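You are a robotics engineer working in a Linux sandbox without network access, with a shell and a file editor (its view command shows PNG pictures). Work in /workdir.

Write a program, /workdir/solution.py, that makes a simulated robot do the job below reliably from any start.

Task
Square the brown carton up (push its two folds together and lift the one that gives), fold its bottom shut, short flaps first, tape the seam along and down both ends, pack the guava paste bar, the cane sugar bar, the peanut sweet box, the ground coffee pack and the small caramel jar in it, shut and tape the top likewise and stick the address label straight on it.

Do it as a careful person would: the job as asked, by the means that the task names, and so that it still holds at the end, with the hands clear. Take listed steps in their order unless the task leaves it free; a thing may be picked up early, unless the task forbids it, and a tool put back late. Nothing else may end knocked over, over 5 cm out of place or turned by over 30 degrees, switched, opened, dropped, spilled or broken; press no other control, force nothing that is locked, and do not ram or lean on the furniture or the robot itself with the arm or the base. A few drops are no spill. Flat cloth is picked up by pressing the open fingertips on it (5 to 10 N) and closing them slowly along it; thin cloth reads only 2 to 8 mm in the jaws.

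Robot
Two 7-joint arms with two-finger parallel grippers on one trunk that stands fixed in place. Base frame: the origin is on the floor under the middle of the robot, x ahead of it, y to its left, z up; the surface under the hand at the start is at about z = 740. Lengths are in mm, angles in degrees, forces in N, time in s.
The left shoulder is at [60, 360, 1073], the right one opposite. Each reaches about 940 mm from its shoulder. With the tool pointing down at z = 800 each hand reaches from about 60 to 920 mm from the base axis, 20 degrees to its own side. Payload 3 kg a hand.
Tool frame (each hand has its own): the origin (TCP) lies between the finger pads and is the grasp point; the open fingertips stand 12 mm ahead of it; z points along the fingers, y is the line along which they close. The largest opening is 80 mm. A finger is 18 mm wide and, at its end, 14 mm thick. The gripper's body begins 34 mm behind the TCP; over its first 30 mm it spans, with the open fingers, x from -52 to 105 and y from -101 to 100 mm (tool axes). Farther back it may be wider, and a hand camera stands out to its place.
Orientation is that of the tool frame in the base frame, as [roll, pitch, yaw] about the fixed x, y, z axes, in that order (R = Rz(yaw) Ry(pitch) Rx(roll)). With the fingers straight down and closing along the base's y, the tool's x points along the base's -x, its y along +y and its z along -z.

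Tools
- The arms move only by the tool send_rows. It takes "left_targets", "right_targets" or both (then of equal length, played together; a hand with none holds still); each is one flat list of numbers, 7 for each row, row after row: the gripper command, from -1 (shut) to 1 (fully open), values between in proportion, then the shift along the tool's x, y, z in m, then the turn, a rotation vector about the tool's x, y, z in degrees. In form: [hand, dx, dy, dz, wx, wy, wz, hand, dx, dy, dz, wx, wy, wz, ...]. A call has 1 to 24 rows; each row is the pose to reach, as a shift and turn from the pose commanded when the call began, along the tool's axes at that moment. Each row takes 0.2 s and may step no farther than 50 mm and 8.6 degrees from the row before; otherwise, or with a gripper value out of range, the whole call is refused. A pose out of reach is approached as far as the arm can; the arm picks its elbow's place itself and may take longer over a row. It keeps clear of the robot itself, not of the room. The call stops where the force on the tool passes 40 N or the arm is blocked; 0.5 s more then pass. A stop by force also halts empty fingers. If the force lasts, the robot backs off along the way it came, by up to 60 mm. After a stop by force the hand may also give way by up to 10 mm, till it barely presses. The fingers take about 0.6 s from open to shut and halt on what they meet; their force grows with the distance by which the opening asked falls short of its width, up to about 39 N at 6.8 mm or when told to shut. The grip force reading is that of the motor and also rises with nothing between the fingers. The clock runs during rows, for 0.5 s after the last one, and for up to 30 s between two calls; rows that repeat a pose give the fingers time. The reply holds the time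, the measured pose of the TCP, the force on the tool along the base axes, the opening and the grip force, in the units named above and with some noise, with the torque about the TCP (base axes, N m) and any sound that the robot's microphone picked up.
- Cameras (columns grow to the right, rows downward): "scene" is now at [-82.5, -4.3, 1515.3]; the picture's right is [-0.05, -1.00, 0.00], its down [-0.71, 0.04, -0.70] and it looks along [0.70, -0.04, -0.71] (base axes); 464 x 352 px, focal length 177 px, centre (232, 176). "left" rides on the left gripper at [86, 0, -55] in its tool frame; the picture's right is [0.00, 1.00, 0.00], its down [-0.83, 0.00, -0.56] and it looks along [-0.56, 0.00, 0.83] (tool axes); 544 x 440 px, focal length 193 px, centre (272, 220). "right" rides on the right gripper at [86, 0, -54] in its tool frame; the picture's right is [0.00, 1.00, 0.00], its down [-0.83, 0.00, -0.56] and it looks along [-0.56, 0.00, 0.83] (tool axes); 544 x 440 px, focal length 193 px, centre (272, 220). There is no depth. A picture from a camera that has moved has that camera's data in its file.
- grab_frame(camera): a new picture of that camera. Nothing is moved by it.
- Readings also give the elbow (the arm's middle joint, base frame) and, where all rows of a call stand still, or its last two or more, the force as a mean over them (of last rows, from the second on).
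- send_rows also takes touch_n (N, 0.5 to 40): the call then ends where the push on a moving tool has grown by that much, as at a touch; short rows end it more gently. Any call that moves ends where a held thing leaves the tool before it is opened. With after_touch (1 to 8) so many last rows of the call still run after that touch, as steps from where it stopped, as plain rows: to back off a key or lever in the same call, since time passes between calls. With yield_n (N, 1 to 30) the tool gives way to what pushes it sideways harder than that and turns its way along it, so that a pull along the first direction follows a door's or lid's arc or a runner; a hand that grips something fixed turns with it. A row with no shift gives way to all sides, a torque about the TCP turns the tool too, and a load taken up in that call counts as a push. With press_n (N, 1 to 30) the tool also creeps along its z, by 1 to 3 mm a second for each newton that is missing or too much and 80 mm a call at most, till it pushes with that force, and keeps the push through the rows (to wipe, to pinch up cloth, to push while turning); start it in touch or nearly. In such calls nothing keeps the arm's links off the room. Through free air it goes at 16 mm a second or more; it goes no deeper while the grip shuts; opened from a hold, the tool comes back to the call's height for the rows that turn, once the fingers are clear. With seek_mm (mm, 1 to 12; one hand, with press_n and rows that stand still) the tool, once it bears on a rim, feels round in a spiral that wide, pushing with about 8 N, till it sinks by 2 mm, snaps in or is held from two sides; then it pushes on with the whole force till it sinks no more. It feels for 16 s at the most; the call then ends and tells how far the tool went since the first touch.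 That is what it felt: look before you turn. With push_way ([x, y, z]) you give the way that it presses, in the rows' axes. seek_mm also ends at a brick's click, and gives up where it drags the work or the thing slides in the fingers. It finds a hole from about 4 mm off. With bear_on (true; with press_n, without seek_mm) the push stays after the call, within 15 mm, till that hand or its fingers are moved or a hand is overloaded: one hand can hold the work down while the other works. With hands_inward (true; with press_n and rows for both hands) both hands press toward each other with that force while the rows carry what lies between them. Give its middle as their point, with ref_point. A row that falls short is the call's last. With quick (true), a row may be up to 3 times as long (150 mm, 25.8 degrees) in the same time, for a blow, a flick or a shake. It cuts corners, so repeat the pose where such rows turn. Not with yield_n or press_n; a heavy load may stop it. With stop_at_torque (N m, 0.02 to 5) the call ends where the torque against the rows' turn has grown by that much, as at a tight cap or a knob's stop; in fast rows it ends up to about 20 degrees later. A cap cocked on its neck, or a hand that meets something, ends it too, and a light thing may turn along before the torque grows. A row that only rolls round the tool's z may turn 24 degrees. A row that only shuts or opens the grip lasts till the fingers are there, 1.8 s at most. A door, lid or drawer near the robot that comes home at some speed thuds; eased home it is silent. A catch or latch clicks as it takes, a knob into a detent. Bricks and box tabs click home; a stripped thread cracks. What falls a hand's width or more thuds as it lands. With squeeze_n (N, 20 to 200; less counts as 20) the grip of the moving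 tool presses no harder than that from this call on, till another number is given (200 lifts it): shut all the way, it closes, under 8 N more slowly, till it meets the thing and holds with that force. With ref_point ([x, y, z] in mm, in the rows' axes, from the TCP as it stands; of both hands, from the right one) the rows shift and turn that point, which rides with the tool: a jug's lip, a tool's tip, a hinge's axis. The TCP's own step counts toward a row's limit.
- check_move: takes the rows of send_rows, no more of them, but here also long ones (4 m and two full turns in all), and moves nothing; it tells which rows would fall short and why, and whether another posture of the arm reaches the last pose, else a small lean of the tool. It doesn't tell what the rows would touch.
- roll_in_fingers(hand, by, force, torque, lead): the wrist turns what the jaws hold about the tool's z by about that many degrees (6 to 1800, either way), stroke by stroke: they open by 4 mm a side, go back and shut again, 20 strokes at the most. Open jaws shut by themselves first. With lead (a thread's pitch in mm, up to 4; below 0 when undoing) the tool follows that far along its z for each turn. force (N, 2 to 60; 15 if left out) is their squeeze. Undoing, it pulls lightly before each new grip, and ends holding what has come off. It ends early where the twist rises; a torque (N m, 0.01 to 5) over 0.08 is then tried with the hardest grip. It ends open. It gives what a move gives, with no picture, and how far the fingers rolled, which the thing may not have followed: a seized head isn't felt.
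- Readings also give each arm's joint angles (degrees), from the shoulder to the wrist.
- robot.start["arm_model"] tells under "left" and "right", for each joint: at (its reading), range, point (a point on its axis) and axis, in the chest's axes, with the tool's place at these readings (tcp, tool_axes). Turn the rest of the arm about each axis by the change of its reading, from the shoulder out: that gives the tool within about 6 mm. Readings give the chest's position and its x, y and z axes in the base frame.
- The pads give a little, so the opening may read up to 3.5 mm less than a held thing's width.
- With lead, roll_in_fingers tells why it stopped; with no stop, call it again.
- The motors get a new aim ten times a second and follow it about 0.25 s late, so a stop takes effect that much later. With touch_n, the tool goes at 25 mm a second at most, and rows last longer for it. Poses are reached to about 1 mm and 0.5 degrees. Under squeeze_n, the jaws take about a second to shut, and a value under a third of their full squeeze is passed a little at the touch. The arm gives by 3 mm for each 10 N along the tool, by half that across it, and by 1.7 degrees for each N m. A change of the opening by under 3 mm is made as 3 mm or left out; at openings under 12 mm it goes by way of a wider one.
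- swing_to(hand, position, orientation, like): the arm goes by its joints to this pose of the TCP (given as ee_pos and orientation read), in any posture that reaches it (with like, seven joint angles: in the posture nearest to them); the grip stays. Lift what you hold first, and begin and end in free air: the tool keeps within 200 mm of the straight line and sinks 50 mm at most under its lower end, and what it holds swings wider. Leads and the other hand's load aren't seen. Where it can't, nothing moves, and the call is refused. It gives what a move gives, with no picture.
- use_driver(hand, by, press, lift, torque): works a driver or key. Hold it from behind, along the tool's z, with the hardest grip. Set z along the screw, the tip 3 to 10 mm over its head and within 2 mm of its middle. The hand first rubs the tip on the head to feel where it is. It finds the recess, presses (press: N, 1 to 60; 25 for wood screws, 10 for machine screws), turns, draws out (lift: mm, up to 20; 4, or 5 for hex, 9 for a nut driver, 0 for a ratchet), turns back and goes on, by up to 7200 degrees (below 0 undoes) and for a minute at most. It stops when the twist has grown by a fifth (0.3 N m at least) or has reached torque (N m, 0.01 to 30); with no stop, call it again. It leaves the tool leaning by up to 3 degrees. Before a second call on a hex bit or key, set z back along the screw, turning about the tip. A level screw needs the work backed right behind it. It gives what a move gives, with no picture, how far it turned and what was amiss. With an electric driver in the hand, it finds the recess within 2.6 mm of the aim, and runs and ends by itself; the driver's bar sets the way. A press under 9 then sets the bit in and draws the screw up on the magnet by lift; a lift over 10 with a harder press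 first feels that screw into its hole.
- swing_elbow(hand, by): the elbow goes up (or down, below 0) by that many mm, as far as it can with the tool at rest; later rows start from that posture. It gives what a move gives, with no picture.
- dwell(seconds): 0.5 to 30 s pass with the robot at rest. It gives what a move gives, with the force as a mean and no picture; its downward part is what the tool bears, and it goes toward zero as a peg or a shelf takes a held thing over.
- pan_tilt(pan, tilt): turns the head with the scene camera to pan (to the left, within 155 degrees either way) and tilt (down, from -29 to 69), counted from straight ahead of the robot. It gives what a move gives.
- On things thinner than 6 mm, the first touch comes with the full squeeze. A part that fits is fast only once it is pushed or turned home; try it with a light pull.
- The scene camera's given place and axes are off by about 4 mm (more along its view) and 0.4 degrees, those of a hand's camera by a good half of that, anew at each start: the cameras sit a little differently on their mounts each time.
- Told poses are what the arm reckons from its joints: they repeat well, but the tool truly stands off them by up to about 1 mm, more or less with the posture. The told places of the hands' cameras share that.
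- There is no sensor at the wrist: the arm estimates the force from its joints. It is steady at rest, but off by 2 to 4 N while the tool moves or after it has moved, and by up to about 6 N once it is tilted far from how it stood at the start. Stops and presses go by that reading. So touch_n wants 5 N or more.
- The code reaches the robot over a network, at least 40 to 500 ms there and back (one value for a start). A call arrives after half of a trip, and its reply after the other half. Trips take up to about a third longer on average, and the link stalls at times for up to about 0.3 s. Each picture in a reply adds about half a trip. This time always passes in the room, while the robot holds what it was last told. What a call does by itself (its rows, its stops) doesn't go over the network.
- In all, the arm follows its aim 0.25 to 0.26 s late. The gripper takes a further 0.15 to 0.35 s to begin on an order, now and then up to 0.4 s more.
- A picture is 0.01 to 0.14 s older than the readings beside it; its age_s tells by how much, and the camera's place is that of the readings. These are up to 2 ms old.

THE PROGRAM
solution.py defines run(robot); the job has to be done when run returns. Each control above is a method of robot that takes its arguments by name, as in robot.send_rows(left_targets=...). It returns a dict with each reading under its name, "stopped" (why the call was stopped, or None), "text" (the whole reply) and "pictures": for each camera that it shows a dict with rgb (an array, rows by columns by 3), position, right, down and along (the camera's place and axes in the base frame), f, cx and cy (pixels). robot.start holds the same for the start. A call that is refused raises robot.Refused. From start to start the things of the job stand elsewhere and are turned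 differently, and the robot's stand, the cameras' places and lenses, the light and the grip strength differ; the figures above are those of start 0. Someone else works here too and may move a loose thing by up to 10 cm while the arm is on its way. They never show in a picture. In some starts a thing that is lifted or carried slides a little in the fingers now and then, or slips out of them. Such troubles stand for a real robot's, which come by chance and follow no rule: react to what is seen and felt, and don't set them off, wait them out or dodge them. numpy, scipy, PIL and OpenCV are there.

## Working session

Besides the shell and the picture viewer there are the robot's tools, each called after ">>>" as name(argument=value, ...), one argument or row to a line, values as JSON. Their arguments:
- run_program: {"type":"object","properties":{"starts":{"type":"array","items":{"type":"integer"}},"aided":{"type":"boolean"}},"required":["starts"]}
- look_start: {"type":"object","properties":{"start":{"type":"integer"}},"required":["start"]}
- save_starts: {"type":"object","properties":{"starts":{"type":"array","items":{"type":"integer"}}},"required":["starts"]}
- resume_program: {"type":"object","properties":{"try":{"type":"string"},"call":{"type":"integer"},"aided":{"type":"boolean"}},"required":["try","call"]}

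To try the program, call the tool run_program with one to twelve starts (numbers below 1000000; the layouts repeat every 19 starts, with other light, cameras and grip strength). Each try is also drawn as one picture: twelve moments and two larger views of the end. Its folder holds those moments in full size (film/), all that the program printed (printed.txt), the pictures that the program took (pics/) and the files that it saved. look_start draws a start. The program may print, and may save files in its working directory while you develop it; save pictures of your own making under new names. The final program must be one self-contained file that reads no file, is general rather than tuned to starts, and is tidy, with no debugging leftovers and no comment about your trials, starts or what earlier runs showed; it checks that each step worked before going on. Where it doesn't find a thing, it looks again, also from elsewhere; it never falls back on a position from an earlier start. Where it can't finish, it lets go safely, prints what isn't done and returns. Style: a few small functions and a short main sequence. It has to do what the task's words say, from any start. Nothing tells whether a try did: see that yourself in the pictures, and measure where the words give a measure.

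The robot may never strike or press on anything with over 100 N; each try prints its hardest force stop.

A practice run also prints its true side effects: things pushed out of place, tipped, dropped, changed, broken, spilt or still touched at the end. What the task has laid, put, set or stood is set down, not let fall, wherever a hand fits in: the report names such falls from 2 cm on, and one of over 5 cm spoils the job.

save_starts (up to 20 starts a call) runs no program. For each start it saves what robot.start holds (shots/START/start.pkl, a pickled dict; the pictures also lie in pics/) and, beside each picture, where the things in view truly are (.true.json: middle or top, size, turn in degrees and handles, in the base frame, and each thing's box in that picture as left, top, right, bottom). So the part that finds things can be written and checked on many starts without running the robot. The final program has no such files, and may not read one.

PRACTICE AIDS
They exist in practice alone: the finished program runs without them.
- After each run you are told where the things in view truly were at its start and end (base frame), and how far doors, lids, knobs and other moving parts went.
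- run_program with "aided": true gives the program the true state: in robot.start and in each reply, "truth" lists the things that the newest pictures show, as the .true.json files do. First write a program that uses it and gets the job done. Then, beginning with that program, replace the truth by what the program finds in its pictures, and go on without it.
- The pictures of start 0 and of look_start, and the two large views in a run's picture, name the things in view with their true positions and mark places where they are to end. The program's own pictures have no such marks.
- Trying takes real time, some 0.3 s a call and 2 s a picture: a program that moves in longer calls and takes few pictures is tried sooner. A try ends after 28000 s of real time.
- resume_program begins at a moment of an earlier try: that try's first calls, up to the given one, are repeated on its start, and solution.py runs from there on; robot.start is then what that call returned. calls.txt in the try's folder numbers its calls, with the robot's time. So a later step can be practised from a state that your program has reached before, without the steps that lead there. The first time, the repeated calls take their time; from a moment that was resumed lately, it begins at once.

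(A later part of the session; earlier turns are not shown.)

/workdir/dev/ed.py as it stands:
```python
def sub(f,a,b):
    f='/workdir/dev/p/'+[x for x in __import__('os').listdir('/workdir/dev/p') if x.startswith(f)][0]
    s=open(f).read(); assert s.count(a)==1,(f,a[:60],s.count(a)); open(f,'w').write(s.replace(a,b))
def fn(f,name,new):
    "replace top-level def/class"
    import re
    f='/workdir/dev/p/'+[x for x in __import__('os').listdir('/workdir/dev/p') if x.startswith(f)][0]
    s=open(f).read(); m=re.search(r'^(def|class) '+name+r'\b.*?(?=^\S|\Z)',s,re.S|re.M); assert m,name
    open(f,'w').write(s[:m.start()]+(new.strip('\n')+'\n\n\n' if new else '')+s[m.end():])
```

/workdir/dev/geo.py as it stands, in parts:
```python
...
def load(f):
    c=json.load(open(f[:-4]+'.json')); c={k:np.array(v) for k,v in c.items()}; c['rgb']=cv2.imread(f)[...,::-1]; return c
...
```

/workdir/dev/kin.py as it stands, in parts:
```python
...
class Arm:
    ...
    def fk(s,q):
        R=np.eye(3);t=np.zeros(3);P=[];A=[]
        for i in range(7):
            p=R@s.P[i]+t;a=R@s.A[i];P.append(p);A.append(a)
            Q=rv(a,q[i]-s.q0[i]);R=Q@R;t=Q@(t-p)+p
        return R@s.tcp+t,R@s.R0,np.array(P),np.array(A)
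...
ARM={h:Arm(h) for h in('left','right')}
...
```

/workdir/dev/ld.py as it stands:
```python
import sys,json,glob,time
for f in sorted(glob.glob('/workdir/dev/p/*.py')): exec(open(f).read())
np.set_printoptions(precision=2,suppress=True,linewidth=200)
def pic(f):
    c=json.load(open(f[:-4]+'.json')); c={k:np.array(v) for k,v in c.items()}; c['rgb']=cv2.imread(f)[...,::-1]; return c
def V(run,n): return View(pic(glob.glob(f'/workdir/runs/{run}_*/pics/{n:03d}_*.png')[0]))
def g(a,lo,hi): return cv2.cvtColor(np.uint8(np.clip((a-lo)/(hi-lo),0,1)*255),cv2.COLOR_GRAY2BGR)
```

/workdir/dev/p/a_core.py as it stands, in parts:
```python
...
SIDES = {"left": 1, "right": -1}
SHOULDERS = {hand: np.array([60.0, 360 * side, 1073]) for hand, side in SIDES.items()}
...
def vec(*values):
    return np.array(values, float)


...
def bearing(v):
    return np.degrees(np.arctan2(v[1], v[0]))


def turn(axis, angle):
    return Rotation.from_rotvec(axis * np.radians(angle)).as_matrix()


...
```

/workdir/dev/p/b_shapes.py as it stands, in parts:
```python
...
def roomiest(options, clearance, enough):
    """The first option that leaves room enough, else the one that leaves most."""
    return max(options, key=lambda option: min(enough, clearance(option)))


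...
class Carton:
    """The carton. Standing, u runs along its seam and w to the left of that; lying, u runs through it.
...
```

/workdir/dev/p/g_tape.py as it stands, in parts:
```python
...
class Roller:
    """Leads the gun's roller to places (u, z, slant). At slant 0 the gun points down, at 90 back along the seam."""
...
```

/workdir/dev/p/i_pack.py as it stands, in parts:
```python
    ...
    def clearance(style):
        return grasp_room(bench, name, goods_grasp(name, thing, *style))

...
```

```bash
cd /workdir/runs; awk '/^STEP 15 /{p=1} p' 106_start14/log.txt | head -24 | cut -c1-230; echo; awk '/^STEP 12 /{p=1} p' 106_start8/log.txt | head -9 | cut -c1-230;  awk '/^STEP 12 /{p=1} p' 106_start5/log.txt | head -9 | cut -c1-230; grep -A3 "out of reach" 106_start21/log.txt | head -5 | cut -c1-250; cat /workdir/dev/ps.py | head -50
```

```text
STEP 15 pack the small caramel jar n=313 t=660
  314 t663 lookouts>swing l[620 330 1100] F[-2 0 2] w60.0 q[6 1 -3 113 0 66 3]
FIT 315 small ca 0.84 574 302 0 | err -1.5 -4.2 0.0 tilt 0
  316 t667 approach>swing l[517 302 1003] F[2 -2 2] w60.0 q[30 -18 -26 156 -34 16 -147]
  317 t669 lift_goods>approach l[518 303 913] F[0 -3 1] w72.0
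FIT 318 small ca 0.86 578 304 0 | err 2.5 -1.5 0.0 tilt 0
  319 t670 lift_goods>take l[561 305 832] F[0 -1 1] w72.0
  320 t673 lift_goods>take l[578 304 796] F[2 -2 2] w72.0
  321 t675 take>grip l[578 304 796] F[1 -1 1] w51.2
  322 t676 pack>lift_goods l[579 304 835] F[0 0 -3] w51.2
  323 t678 pack l[528 304 970] F[0 -2 0] w51.2
  324 t678 pack>swing l[528 304 970] F[0 -2 0] w51.2 q[77 20 -82 128 -136 -29 -36]
  325 t680 pack>swing l[554 277 1021] F[2 -1 -1] w51.2 left hand out of reach, approached as far as the arm can: row 2 (row 2: joint 5, 6 at its end (1 is at the sho
FAIL 15 pack the small caramel jar Failed a pose was out of reach @ pack>swing>move><genexpr>>play>call>call>require
    bbf=90 btf=-48 fbf=90 ftf=-48 lbf=90 ltf=-48 lw=90 rbf=90 rtf=-49
  329 t681 let_go l[552 277 1022] F[1 -1 -1] w51.2 left hand out of reach, approached as far as the arm can: row 1 (row 1: joint 5, 6 at its end (1 is at the sho
  330 t682 let_go l[551 276 1024] F[1 -2 -1] w51.2 left hand out of reach, approached as far as the arm can: row 1 (row 1: joint 5, 6 at its end (1 is at the sho
  331 t682 let_go l[551 277 1025] F[1 -1 -1] w51.2 left hand out of reach, approached as far as the arm can: row 1 (row 1: joint 5, 6 at its end (1 is at the sho
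  332 t683 let_go l[550 277 1026] F[1 -2 -1] w51.2 left hand out of reach, approached as far as the arm can: row 1 (row 1: joint 5, 6 at its end (1 is at the sho
  333 t684 let_go l[549 277 1028] F[1 -2 -1] w51.2 left hand out of reach, approached as far as the arm can: row 1 (row 1: joint 5, 6 at its end (1 is at the sho
  334 t685 let_go l[548 277 1029] F[1 -2 -1] w51.2 left hand out of reach, approached as far as the arm can: row 1 (row 1: joint 5, 6 at its end (1 is at the sho
  335 t686 let_go l[547 278 1030] F[1 -2 1] w51.2 left hand out of reach, approached as far as the arm can: row 1 (row 1: joint 5, 6 at its end (1 is at the sho

STEP 12 pack the peanut sweet box n=215 t=499
  216 t502 lookouts>swing l[620 330 1100] F[-1 -1 -2] w61.6 q[4 1 0 113 0 66 4]
FIT 217 peanut s 0.96 915 273 -86 | err -3.0 2.0 1.5 tilt 0
  218 t507 approach>swing l[870 339 963] F[-1 -4 -2] w61.6 q[-13 47 14 73 32 46 100]
  219 t508 lift_goods>approach l[870 340 872] F[-1 -2 -4] w72.5
FIT 220 peanut s 1.00 917 273 -87 | err -0.8 2.0 -0.4 tilt 0
  221 t510 lift_goods>take l[904 293 801] F[-2 -1 -2] w72.5
  222 t513 lift_goods>take l[914 276 774] F[-1 -3 -2] w72.5 left hand out of reach, approached as far as the arm can: row 8 (row 8: the arm is stretched; short by 6.0 mm 
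FAIL 12 pack the peanut sweet box Failed a pose was out of reach @ pack>bring_into_the_open>lift_goods>take>move><genexpr>>play>call>call>require
STEP 12 pack the peanut sweet box n=308 t=633
  309 t636 lookouts>swing l[620 330 1100] F[0 0 0] w61.9 q[6 1 -2 113 0 66 3]
FIT 310 peanut s 0.93 932 244 -63 | err -2.0 1.2 4.1 tilt 0
  311 t642 approach>swing l[865 288 963] F[0 0 1] w61.9 q[-36 56 51 85 -37 24 -195]
  312 t644 lift_goods>approach l[865 287 872] F[-1 1 0] w73.0
FIT 313 peanut s 0.99 935 242 -68 | err 0.8 -0.8 -1.0 tilt 0
  314 t646 lift_goods>take l[916 259 802] F[0 -1 -1] w73.0
  315 t648 lift_goods>take l[928 247 780] F[0 0 0] w73.0 left hand out of reach, approached as far as the arm can: row 7 (row 7: joint 2, 7 at its end (1 is at the sho
FAIL 12 pack the peanut sweet box Failed a pose was out of reach @ pack>bring_into_the_open>lift_goods>take>move><genexpr>>play>call>call>require
  144 t293 tape_seam_and_near_end>go r[462 84 1044] F[0 0 -2] w22.7 right hand out of reach, approached as far as the arm can: row 4 (row 4: the arm would meet the other arm; sho
FAIL 6 tape the bottom Failed a pose was out of reach @ tape_shut>tape_seam_and_near_end>go>move><genexpr>>play>call>call>require
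    bbf=90 btf=1 fbf=90 ftf=1 lbf=90 lw=90 rbf=90
  148 t295 let_go>grip l[659 -97 942] F[-2 1 23] w80.1
  149 t297 let_go l[627 -73 1034] F[1 0 0] w80.1 heard: snap
from kin import *
for f in ('sq.py','fl.py','tp.py'): exec(open(f).read())
def sp1(w,u,v):
    u=u-w*(w@u); v=v-w*(w@v); return np.arctan2(w@np.cross(u,v),u@v)
def sp2(w1,w2,u,v):
    c=w1@w2; a=(c*(w2@u)-w1@v)/(c*c-1); b=(c*(w1@v)-w2@u)/(c*c-1); n=np.cross(w1,w2)
    g=(u@u-a*a-b*b-2*a*b*c)/(n@n)
    if g<0: return []
    return [(sp1(w1,z,v),sp1(w2,u,z)) for z in (a*w1+b*w2+s*np.sqrt(g)*n for s in (1,-1))]
def allik(h,p,R,step=4,margin=3):
    m=ARM[h]; A,P=m.A,m.P; lo,hi=np.degrees(m.rng.T); out=[]; Sh,W=P[1],P[5]
    Rg=R@m.R0.T; tg=p-Rg@m.tcp
    for q7 in np.arange(lo[6]+margin,hi[6]-margin,step):
        Q7=rv(A[6],-(np.radians(q7)-m.q0[6])); G=Rg@Q7; t=Rg@(P[6]-Q7@P[6])+tg
        d=np.linalg.norm(G@W+t-Sh); w=A[3]; u=W-P[3]; v=Sh-P[3]; dd=d*d-(w@(u-v))**2; u=u-w*(w@u); v=v-w*(w@v)
        c=(u@u+v@v-dd)/2/np.linalg.norm(u)/np.linalg.norm(v)
        if abs(c)>1: continue
        for d4 in (sp1(w,u,v)+s*np.arccos(c) for s in (1,-1)):
            q4=(np.degrees(d4+m.q0[3])+180)%360-180
            if not 28<q4<hi[3]-margin: continue
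            R4=rv(w,d4); a=R4.T@(Sh-P[3])+P[3]-W; b=G.T@(Sh-t)-W; b*=np.linalg.norm(a)/np.linalg.norm(b)
            for d5,d6 in sp2(A[4],A[5],b,a):
                M=G@(R4@rv(A[4],d5)@rv(A[5],d6)).T
                for d1,d2 in sp2(A[0],A[1],A[2],M@A[2]):
                    N=(rv(A[0],d1)@rv(A[1],d2)).T@M; d3=sp1(A[2],A[1],N@A[1])
                    q=np.degrees(np.array([d1,d2,d3,d4,d5,d6,0])+m.q0); q[:6]=(q[:6]+180)%360-180; q[6]=q7
                    if (q>lo+margin).all() and (q<hi-margin).all() and abs(q[0])<100: out.append(q)
    return np.array(out)
def dp(h,path,jump=22):
    "path of best least margin"
    lo,hi=np.degrees(ARM[h].rng.T); prev=None; hist=[]
    for i,(p,R) in enumerate(path):
        Q=allik(h,p,R)
        if not len(Q): return 'none at %d'%i
        m=np.minimum(Q-lo,hi-Q).min(1)
        if prev is None: sc=m; bp=None; cost=0*m
        else:
            D=np.abs(Q[:,None]-prev[None]).max(2); S_=np.where(D<jump,np.minimum(sc[None],m[:,None]),-99)
            bp=(S_-.01*(cost[None]+D**2/10)).argmax(1); k=np.arange(len(Q)); sc=S_[k,bp]; cost=cost[bp]+D[k,bp]**2/10
            if sc.max()<0: return 'break at %d'%i
        prev=Q; hist.append((Q,bp))
    j=(sc-.01*cost).argmax(); best=sc[j]; o=[]
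    for Q,bp in hist[::-1]:
        o.append(Q[j]); j=bp[j] if bp is not None else 0
    return best,np.array(o[::-1])
def dense(ws,n=5):
    ws=np.array(ws,float); return [a+(b-a)*k/n for a,b in zip(ws,ws[1:]) for k in range(n)]+[ws[-1]]
```

```bash
cd /workdir/runs; for s in 106_start12 106_start21 106_start8 106_start14 106_start5 106_start15; do echo == $s; grep -A6 -E "^FELT feel_wall -" $s/log.txt | grep -v "^--" | sed -E 's/^ +[0-9]+ t[0-9]+ [a-z_>]+ r//; s/heard://; s/FELT feel_wall/\n/; s/FAIL.*//; s/right hand out.*/OOR/; s/^ +[0-9]+ t.*//; s/^ +bbf.*//' | sed -E 's/^\[[0-9]+ -?[0-9]+ ([0-9]+)\]/z\1/' | tr '\n' ' ' | sed -E 's/  +/ /g; s/ (-1[0-9][0-9]\.[0-9])/\n\1/g'; echo; done; grep -h -m1 "finger_force" 106_start*/calls.txt | head -3
```

```text
== 106_start12

-125.3 z979 F[1 5 -4] w23.1 rip z1008 F[4 3 -4] w23.4 z1027 F[2 2 -4] w23.1 z1040 F[3 3 -4] w23.1 z1051 F[2 2 -5] w23.1
-130.3 z980 F[0 6 -4] w22.8 rip z1008 F[2 3 -5] w22.8 z1027 F[2 2 -4] w22.8 z1040 F[3 2 -4] w22.8 z1052 F[2 2 -5] w22.8
-127.2 z980 F[1 5 -4] w23.8 rip, rip z1007 F[2 3 -4] w23.8 z1027 F[3 3 -4] w23.8 z1040 F[2 1 -4] w23.8 z1052 F[2 1 -4] w23.8
-128.4 z979 F[0 7 -3] w22.8 rip z1005 F[2 3 -5] w22.8 z1024 F[3 2 -3] w22.8 z1037 F[2 3 -4] w22.8 z1048 F[2 2 -6] w22.8 snap z1017 F[3 2 -5] w22.8
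-135.7 z896 F[-1 5 -4] w23.1 rip, snap, rip z923 F[3 3 -6] w23.1 z943 F[4 3 -4] w23.1 z956 F[3 1 -4] w23.1 z967 F[3 2 -4] w23.1
-134.5 z895 F[0 5 -4] w23.1 rip, snap, rip z922 F[2 2 -5] w23.1 z942 F[3 2 -5] w23.1 z955 F[3 2 -4] w23.1 z965 F[3 3 -4] w23.1 snap z934 F[3 2 -5] w23.1 
== 106_start21

-134.4 z978 F[-4 3 -1] w22.7 rip z1004 F[-2 2 -2] w22.7 z1023 F[-1 1 -4] w22.7 z1036 F[-1 0 -2] w22.7 z1044 F[0 0 -2] w22.7 OOR
-137.1 z978 F[-2 2 -1] w22.7 rip z1004 F[-3 -1 -3] w22.7 z1022 F[-3 -1 0] w22.7 z1035 F[0 -1 -2] w22.7 z1043 F[-1 -2 -3] w22.7 OOR
-137.6 z976 F[-2 2 -2] w22.4 rip z1003 F[-1 0 -4] w22.4 z1023 F[0 -1 -2] w22.4 z1035 F[-2 1 -3] w22.4 z1044 F[-2 0 -2] w22.4
-129.0 z978 F[-3 4 -3] w24.4 rip z1004 F[0 -1 -3] w24.4 z1024 F[0 0 -2] w24.4 z1036 F[-2 0 -1] w24.4 z1042 F[-1 1 -4] w24.4 OOR 
== 106_start8

-127.6 z978 F[-3 5 -4] w21.8 rip z1005 F[-2 2 -5] w21.8 z1023 F[0 2 -4] w21.8 z1035 F[0 2 -6] w21.8 z1047 F[-1 3 -5] w21.8 snap z1016 F[2 -2 -5] w21.8 
== 106_start14

-131.0 z978 F[-4 2 -3] w22.6 rip z1004 F[-1 -2 -4] w22.6 z1023 F[0 -2 -4] w22.6 z1034 F[2 0 -4] w22.6 z1044 F[-2 -1 -5] w22.4 snap z1015 F[1 -2 -5] w22.4 
== 106_start5

-131.9 z979 F[-3 5 -5] w22.0 rip z1006 F[-1 1 -4] w22.0 z1026 F[0 3 -5] w22.0 z1038 F[2 2 -5] w22.0 z1049 F[-1 2 -6] w22.0 snap z1018 F[2 0 -7] w22.0 
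== 106_start15

-134.3 z978 F[-8 3 -3] w22.0 rip z1004 F[-6 0 -5] w22.0 z1022 F[-6 2 -4] w22.0 z1035 F[-6 0 -4] w22.0 z1046 F[-7 3 -3] w22.0 snap z1016 F[-3 -2 -4] w22.0
-137.7 z895 F[-10 3 -3] w22.0 rip z922 F[-7 2 -2] w22.0 z940 F[-5 2 -3] w22.0 z953 F[-5 2 -4] w22.0 z965 F[-6 2 -4] w22.0 snap z933 F[-1 -2 -3] w22.0
-137.4 z894 F[-9 3 -3] w22.0 rip z920 F[-7 1 -4] w22.0 z939 F[-5 0 -6] w22.0 z952 F[-7 3 -5] w22.0 z963 F[-6 2 -3] w22.0 snap z933 F[-3 -2 -3] w22.0 
```

```bash
cd /workdir/dev; cp -r p p_106; cat t3.py | head -30; sed -n 1,40p /workdir/runs/105_start26/calls.txt | cut -c1-200 | head -5; python3 - <<'E'
import pickle
S=pickle.load(open('/workdir/shots/0/start.pkl','rb'))
print(S.keys()); import pprint; pprint.pprint(S['arm_model']['right'],width=200)
E
```

```text
import kin
from ld import *
def follow(h,q,ways,n=8):
    A=kin.ARM[h]; p0,R0,_,_=A.fk(np.radians(q)); out=[]
    for p,R in ways:
        rv=Rotation.from_matrix(R0.T@R).as_rotvec()
        for k in np.arange(1,n+1)/n:
            q,e,a,P=A.ik(p0+(p-p0)*k,R0@Rotation.from_rotvec(rv*k).as_matrix(),q)
        p0,R0=p,R; out.append((q,P,e))
    return out
def seg(p,a,b):
    t=np.clip((p-a)@(b-a)/((b-a)@(b-a)),0,1); return np.linalg.norm(p-a-t*(b-a))
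def gunclear(c,P):
    o=[]
    for u,z,s in [(25,14,-4),(-30,14,-4),(-80,14,-4),(-120,14,-4),(-134,14,-35),(-140,0,-55),(-136,-3,-68),(-130,-52,-70),(-131,-52,-40)]:
        p,R,_=rolling(c,u,z,s); G=R@GUN_TO_TOOL.T
        pts=[p+G@(a,0,0) for a in (-112,-50,0)]+[p+G@(79+50*x,29+50*y,25) for x,y in map(cs,range(0,360,45))]
        o.append(round(min(min(seg(x,P[3],P[4]),seg(x,P[1],P[3])) for x in pts)))
    return o
if __name__=='__main__':
  for c,q in ((Carton(633,-32,-47.4,'upright'),[31,19,-10,104,10,48,-31]),(Carton(622,-15,-45.4,'bottom up'),[13,11,8,103,3,57,-26])):
    R=down(-c.u,-10)
    for name,R2,u in (('cam+w30',down(c.w,-30),20),('cam+w40',down(c.w,-40),60),('cam-u roll',turn(c.u,-35)@down(-c.u,0),60),('cam-u roll',turn(c.u,-25)@down(-c.u,0),30),('cam+u roll',turn(c.u,-35)@down(c.u,0),60),('diag',down(unit(c.w-c.u),-30),40)):
        o=follow('left',q,[(c.at(-70,0,19),R),(c.at(-70,20,80),R),(c.at(-50,90,80),R2),(c.at(u,66,15),R2)])
        qq,P,e=o[-1]; print(name,np.round(qq),'elbow',np.round(P[3]),'wrist',np.round(P[4]),round(e),gunclear(c,P))
1 2.2 s swing_to
2 4.7 s swing_to
3 5.0 s grab_frame
4 5.5 s grab_frame
5 6.2 s grab_frame
dict_keys(['stopped', 'text', 't', 'left_ee_pos', 'left_orientation', 'left_force', 'left_wrist_torque', 'left_width', 'left_finger_force', 'left_joint angles', 'left_elbow', 'right_ee_pos', 'right_orientation', 'right_force', 'right_wrist_torque', 'right_width', 'right_finger_force', 'right_joint angles', 'right_elbow', 'chest position', 'chest axes', 'head pan, tilt', 'pictures', 'arm_model'])
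{'at': [25.29, 5.26, 5.11, 123.61, -0.61, 51.16, 30.76],
 'axis': [[0.0, 0.0, 1.0], [-0.4272, 0.9042, 0.0], [0.0828, 0.0391, 0.9958], [-0.5057, 0.8627, 0.0082], [0.6693, 0.3983, -0.6272], [-0.5115, 0.8593, -0.0001], [0.0001, -0.0001, -1.0]],
 'point': [[60.0, -360.0, 0.0], [60.0, -360.0, 0.0], [86.2, -347.6, 314.7], [157.0, -306.0, 307.1], [459.0, -127.4, 130.6], [459.0, -127.4, 130.6], [534.6, -82.4, 23.6]],
 'range': [[-164.0, 164.0], [-99.0, 99.0], [-164.0, 164.0], [6.0, 174.0], [-164.0, 164.0], [-33.0, 179.0], [-209.0, 119.0]],
 'slides': [False, False, False, False, False, False, False],
 'tcp': [534.6, -82.4, -76.4],
 'tool_axes': [[-1.0, -0.0001, -0.0001], [-0.0001, 1.0, -0.0001], [0.0001, -0.0001, -1.0]]}
```

```bash
cd /workdir/dev; python3 - <<'E'
from ed import sub,fn
sub('a_','''    return Rotation.from_rotvec(axis * np.radians(angle)).as_matrix()''','''    return cv2.Rodrigues(axis * np.radians(angle))[0]''')
sub('a_','''class Arms:
    """Leads''','''class Linkage:
    """An arm's joints, after the robot's own model of them."""

    def __init__(self, start, hand):
        model, chest = start["arm_model"][hand], vec(*start["chest position"])
        self.hand, self.zero, self.axes = hand, vec(*model["at"]), np.array(model["axis"], float)
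        self.points, self.tcp, self.tool = model["point"] + chest, model["tcp"] + chest, np.transpose(model["tool_axes"])
        self.low, self.high = np.transpose(model["range"])
        self.low[3] = 30  # the elbow is as good as stretched there

    def forward(self, angles):
        """The tool's pose, and how each joint moves it."""
        R, shift, points, axes = np.eye(3), np.zeros(3), [], []
        for point, axis, angle in zip(self.points, self.axes, angles - self.zero):
            points.append(R @ point + shift)
            axes.append(R @ axis)
            R = turn(axes[-1], angle) @ R
            shift = points[-1] - R @ point
        p = R @ self.tcp + shift
        return p, R @ self.tool, np.vstack([np.cross(axes, p - points).T / 300, np.transpose(axes)])

    def reach(self, angles, p, R):
        """Joint angles near the given ones that give a pose, and how far they keep from their ends."""
        for _ in range(20):
            there, axes, jacobian = self.forward(angles)
            error = np.r_[(p - there) / 300, cv2.Rodrigues(R @ axes.T)[0].ravel()]
            if np.linalg.norm(error) < 0.004:
                return angles, np.minimum(angles - self.low, self.high - angles).min()
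            push = np.linalg.solve(jacobian @ jacobian.T + 0.001 * np.eye(6), error)
            angles = angles + np.degrees(jacobian.T @ push) * min(1, 0.4 / np.linalg.norm(error))
        return angles, -90

    def usual(self, p, R, swivel=0):
        """Roughly the joint angles for a pose with the elbow up, or swivelled aside."""
        azimuth = -SIDES[self.hand] * bearing(p - 200 * R[:, 2] - SHOULDERS[self.hand])
        last = azimuth + SIDES[self.hand] * bearing(-R[:, 0])
        return vec(azimuth - 0.7 * swivel, 25, swivel, 105, 0, 60, (last + 225) % 360 - 225)

    def posture(self, ways):
        """The joint angles in which to begin these way points, and how far they then keep from their ends."""
        def trial(swivel):
            results = [(self.usual(*ways[0][:2], swivel), 90)]
            for way in ways:
                results.append(self.reach(results[-1][0], *way[:2]))
            return results[1][0], min(margin for _, margin in results)

        return roomiest(map(trial, (0, 35, -35)), lambda result: result[1], 20)


class Arms:
    """Leads''')
sub('a_','''        self.robot, self.last, self.sounds = robot, robot.start, []
''','''        self.robot, self.last, self.sounds = robot, robot.start, []
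        self.linkage = {hand: Linkage(robot.start, hand) for hand in SIDES}
''')
sub('a_','''            wrist = position - 200 * rotation[:, 2] - SHOULDERS[hand]
            azimuth = -SIDES[hand] * bearing(wrist)
            last = azimuth + SIDES[hand] * bearing(-rotation[:, 0])
            like = [azimuth, 25, 0, 105, 0, 60, (last + 225) % 360 - 225]
''','''            like = self.linkage[hand].usual(position, rotation)
''')
fn('b_','roomiest','')
sub('a_','''# ---------------------------------------------------------------- the arms
''','''def roomiest(options, clearance, enough):
    """The first option that leaves room enough, else the one that leaves most."""
    tried = []
    for option in options:
        tried.append((clearance(option), option))
        if tried[-1][0] >= enough:
            break
    return max(tried, key=lambda result: result[0])[1]


# ---------------------------------------------------------------- the arms
''')
E
cat > t8.py <<'E'
import kin,pickle
exec(open("ld.py").read())
S=pickle.load(open('/workdir/shots/0/start.pkl','rb'))
K={h:Linkage(S,h) for h in SIDES}
class B: pass
def follow(h,q,ways,n=4):
    p0,R0,_=K[h].forward(vec(*q)); q=vec(*q); out=[]
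    for p,R,*_ in ways:
        rv=Rotation.from_matrix(R0.T@R).as_rotvec(); m=99
        for k in np.arange(1,n+1)/n:
            q,mm=K[h].reach(q,p0+(p-p0)*k,R0@Rotation.from_rotvec(rv*k).as_matrix()); m=min(m,mm)
        p0,R0=p,R; out.append((q,m,kin.ARM[h].fk(np.radians(q))[2]))
    return out
if __name__=='__main__':
  for c,q in ((Carton(628,70,-40,'bottom up'),[-41,84,92,97,-87,27,15]),(Carton(640,-40,-48,'upright'),[-56,81,82,105,-88,16,16]),(Carton(640,-40,-48,'bottom up'),[-50,84,92,97,-87,27,15])):
    b=B(); b.carton=c; r=Roller(b); w=-134
    for s in (-68,-76,-82,-88):
        pl=[(110,14,-4),(25,14,-4),(w+17,14,-4),(w-1,17,-35),(w-9,6,-58),(w-9,-3,s),(w+6,-3,s),(w+6,-41,s),(w+5,-41,-42)]
        o=follow('right',q,[r.way(*x) for x in pl])
        print(c.stance,s,[round(x[1]) for x in o],np.round(o[-2][0]),'tcp',np.round(r.way(*pl[-2])[0]),'el',np.round(o[-2][2][3]),'wr',np.round(o[-2][2][4]))
E
python3 t8.py
```

```text
bottom up -68 [17, 24, 28, 32, 27, 23, 22, 19, 21] [  10.   50.   66.  118. -145.   79.   54.] tcp [409. 254. 983.] el [ 307. -241. 1251.] wr [ 264.  103. 1066.]
bottom up -76 [17, 24, 28, 32, 27, 20, 20, 17, 19] [  16.   51.   61.  117. -147.   84.   50.] tcp [400. 262. 960.] el [ 301. -216. 1240.] wr [ 247.  115. 1036.]
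bottom up -82 [17, 24, 28, 32, 27, 18, 18, 15, 18] [  20.   52.   57.  115. -149.   87.   48.] tcp [394. 266. 942.] el [ 296. -199. 1231.] wr [ 237.  121. 1012.]
bottom up -88 [17, 24, 28, 32, 27, 16, 16, 13, 16] [  24.   54.   53.  114. -151.   90.   45.] tcp [391. 269. 923.] el [ 292. -183. 1220.] wr [229. 126. 986.]
upright -68 [21, 24, 23, 21, 18, 16, 15, 12, 13] [   3.   58.   63.  125. -152.   89.   59.] tcp [449. 173. 899.] el [ 342. -270. 1211.] wr [283.  48. 988.]
upright -76 [21, 24, 23, 21, 18, 14, 13, 10, 12] [  10.   59.   57.  123. -154.   94.   55.] tcp [441. 182. 876.] el [ 337. -240. 1198.] wr [268.  62. 958.]
upright -82 [21, 24, 23, 21, 18, 13, 12, 9, 11] [  15.   60.   54.  121. -155.   97.   52.] tcp [436. 187. 858.] el [ 332. -220. 1187.] wr [258.  70. 933.]
upright -88 [21, 24, 23, 21, 18, 11, 10, 8, 10] [  19.   62.   50.  118. -156.  100.   49.] tcp [433. 190. 839.] el [ 327. -202. 1174.] wr [251.  76. 908.]
bottom up -68 [17, 25, 28, 33, 30, 27, 26, 23, 24] [  -1.   45.   69.  127. -141.   83.   58.] tcp [449. 173. 983.] el [ 305. -287. 1276.] wr [ 283.   47. 1071.]
bottom up -76 [17, 25, 28, 33, 30, 24, 24, 20, 22] [   6.   46.   63.  126. -144.   88.   54.] tcp [441. 182. 960.] el [ 304. -259. 1265.] wr [ 268.   61. 1041.]
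bottom up -82 [17, 25, 28, 33, 30, 22, 22, 19, 21] [  11.   48.   59.  124. -145.   91.   51.] tcp [436. 187. 942.] el [ 303. -239. 1255.] wr [ 259.   69. 1016.]
bottom up -88 [17, 25, 28, 33, 30, 20, 20, 17, 20] [  16.   49.   55.  123. -147.   95.   48.] tcp [433. 190. 923.] el [ 302. -221. 1243.] wr [251.  75. 990.]
```

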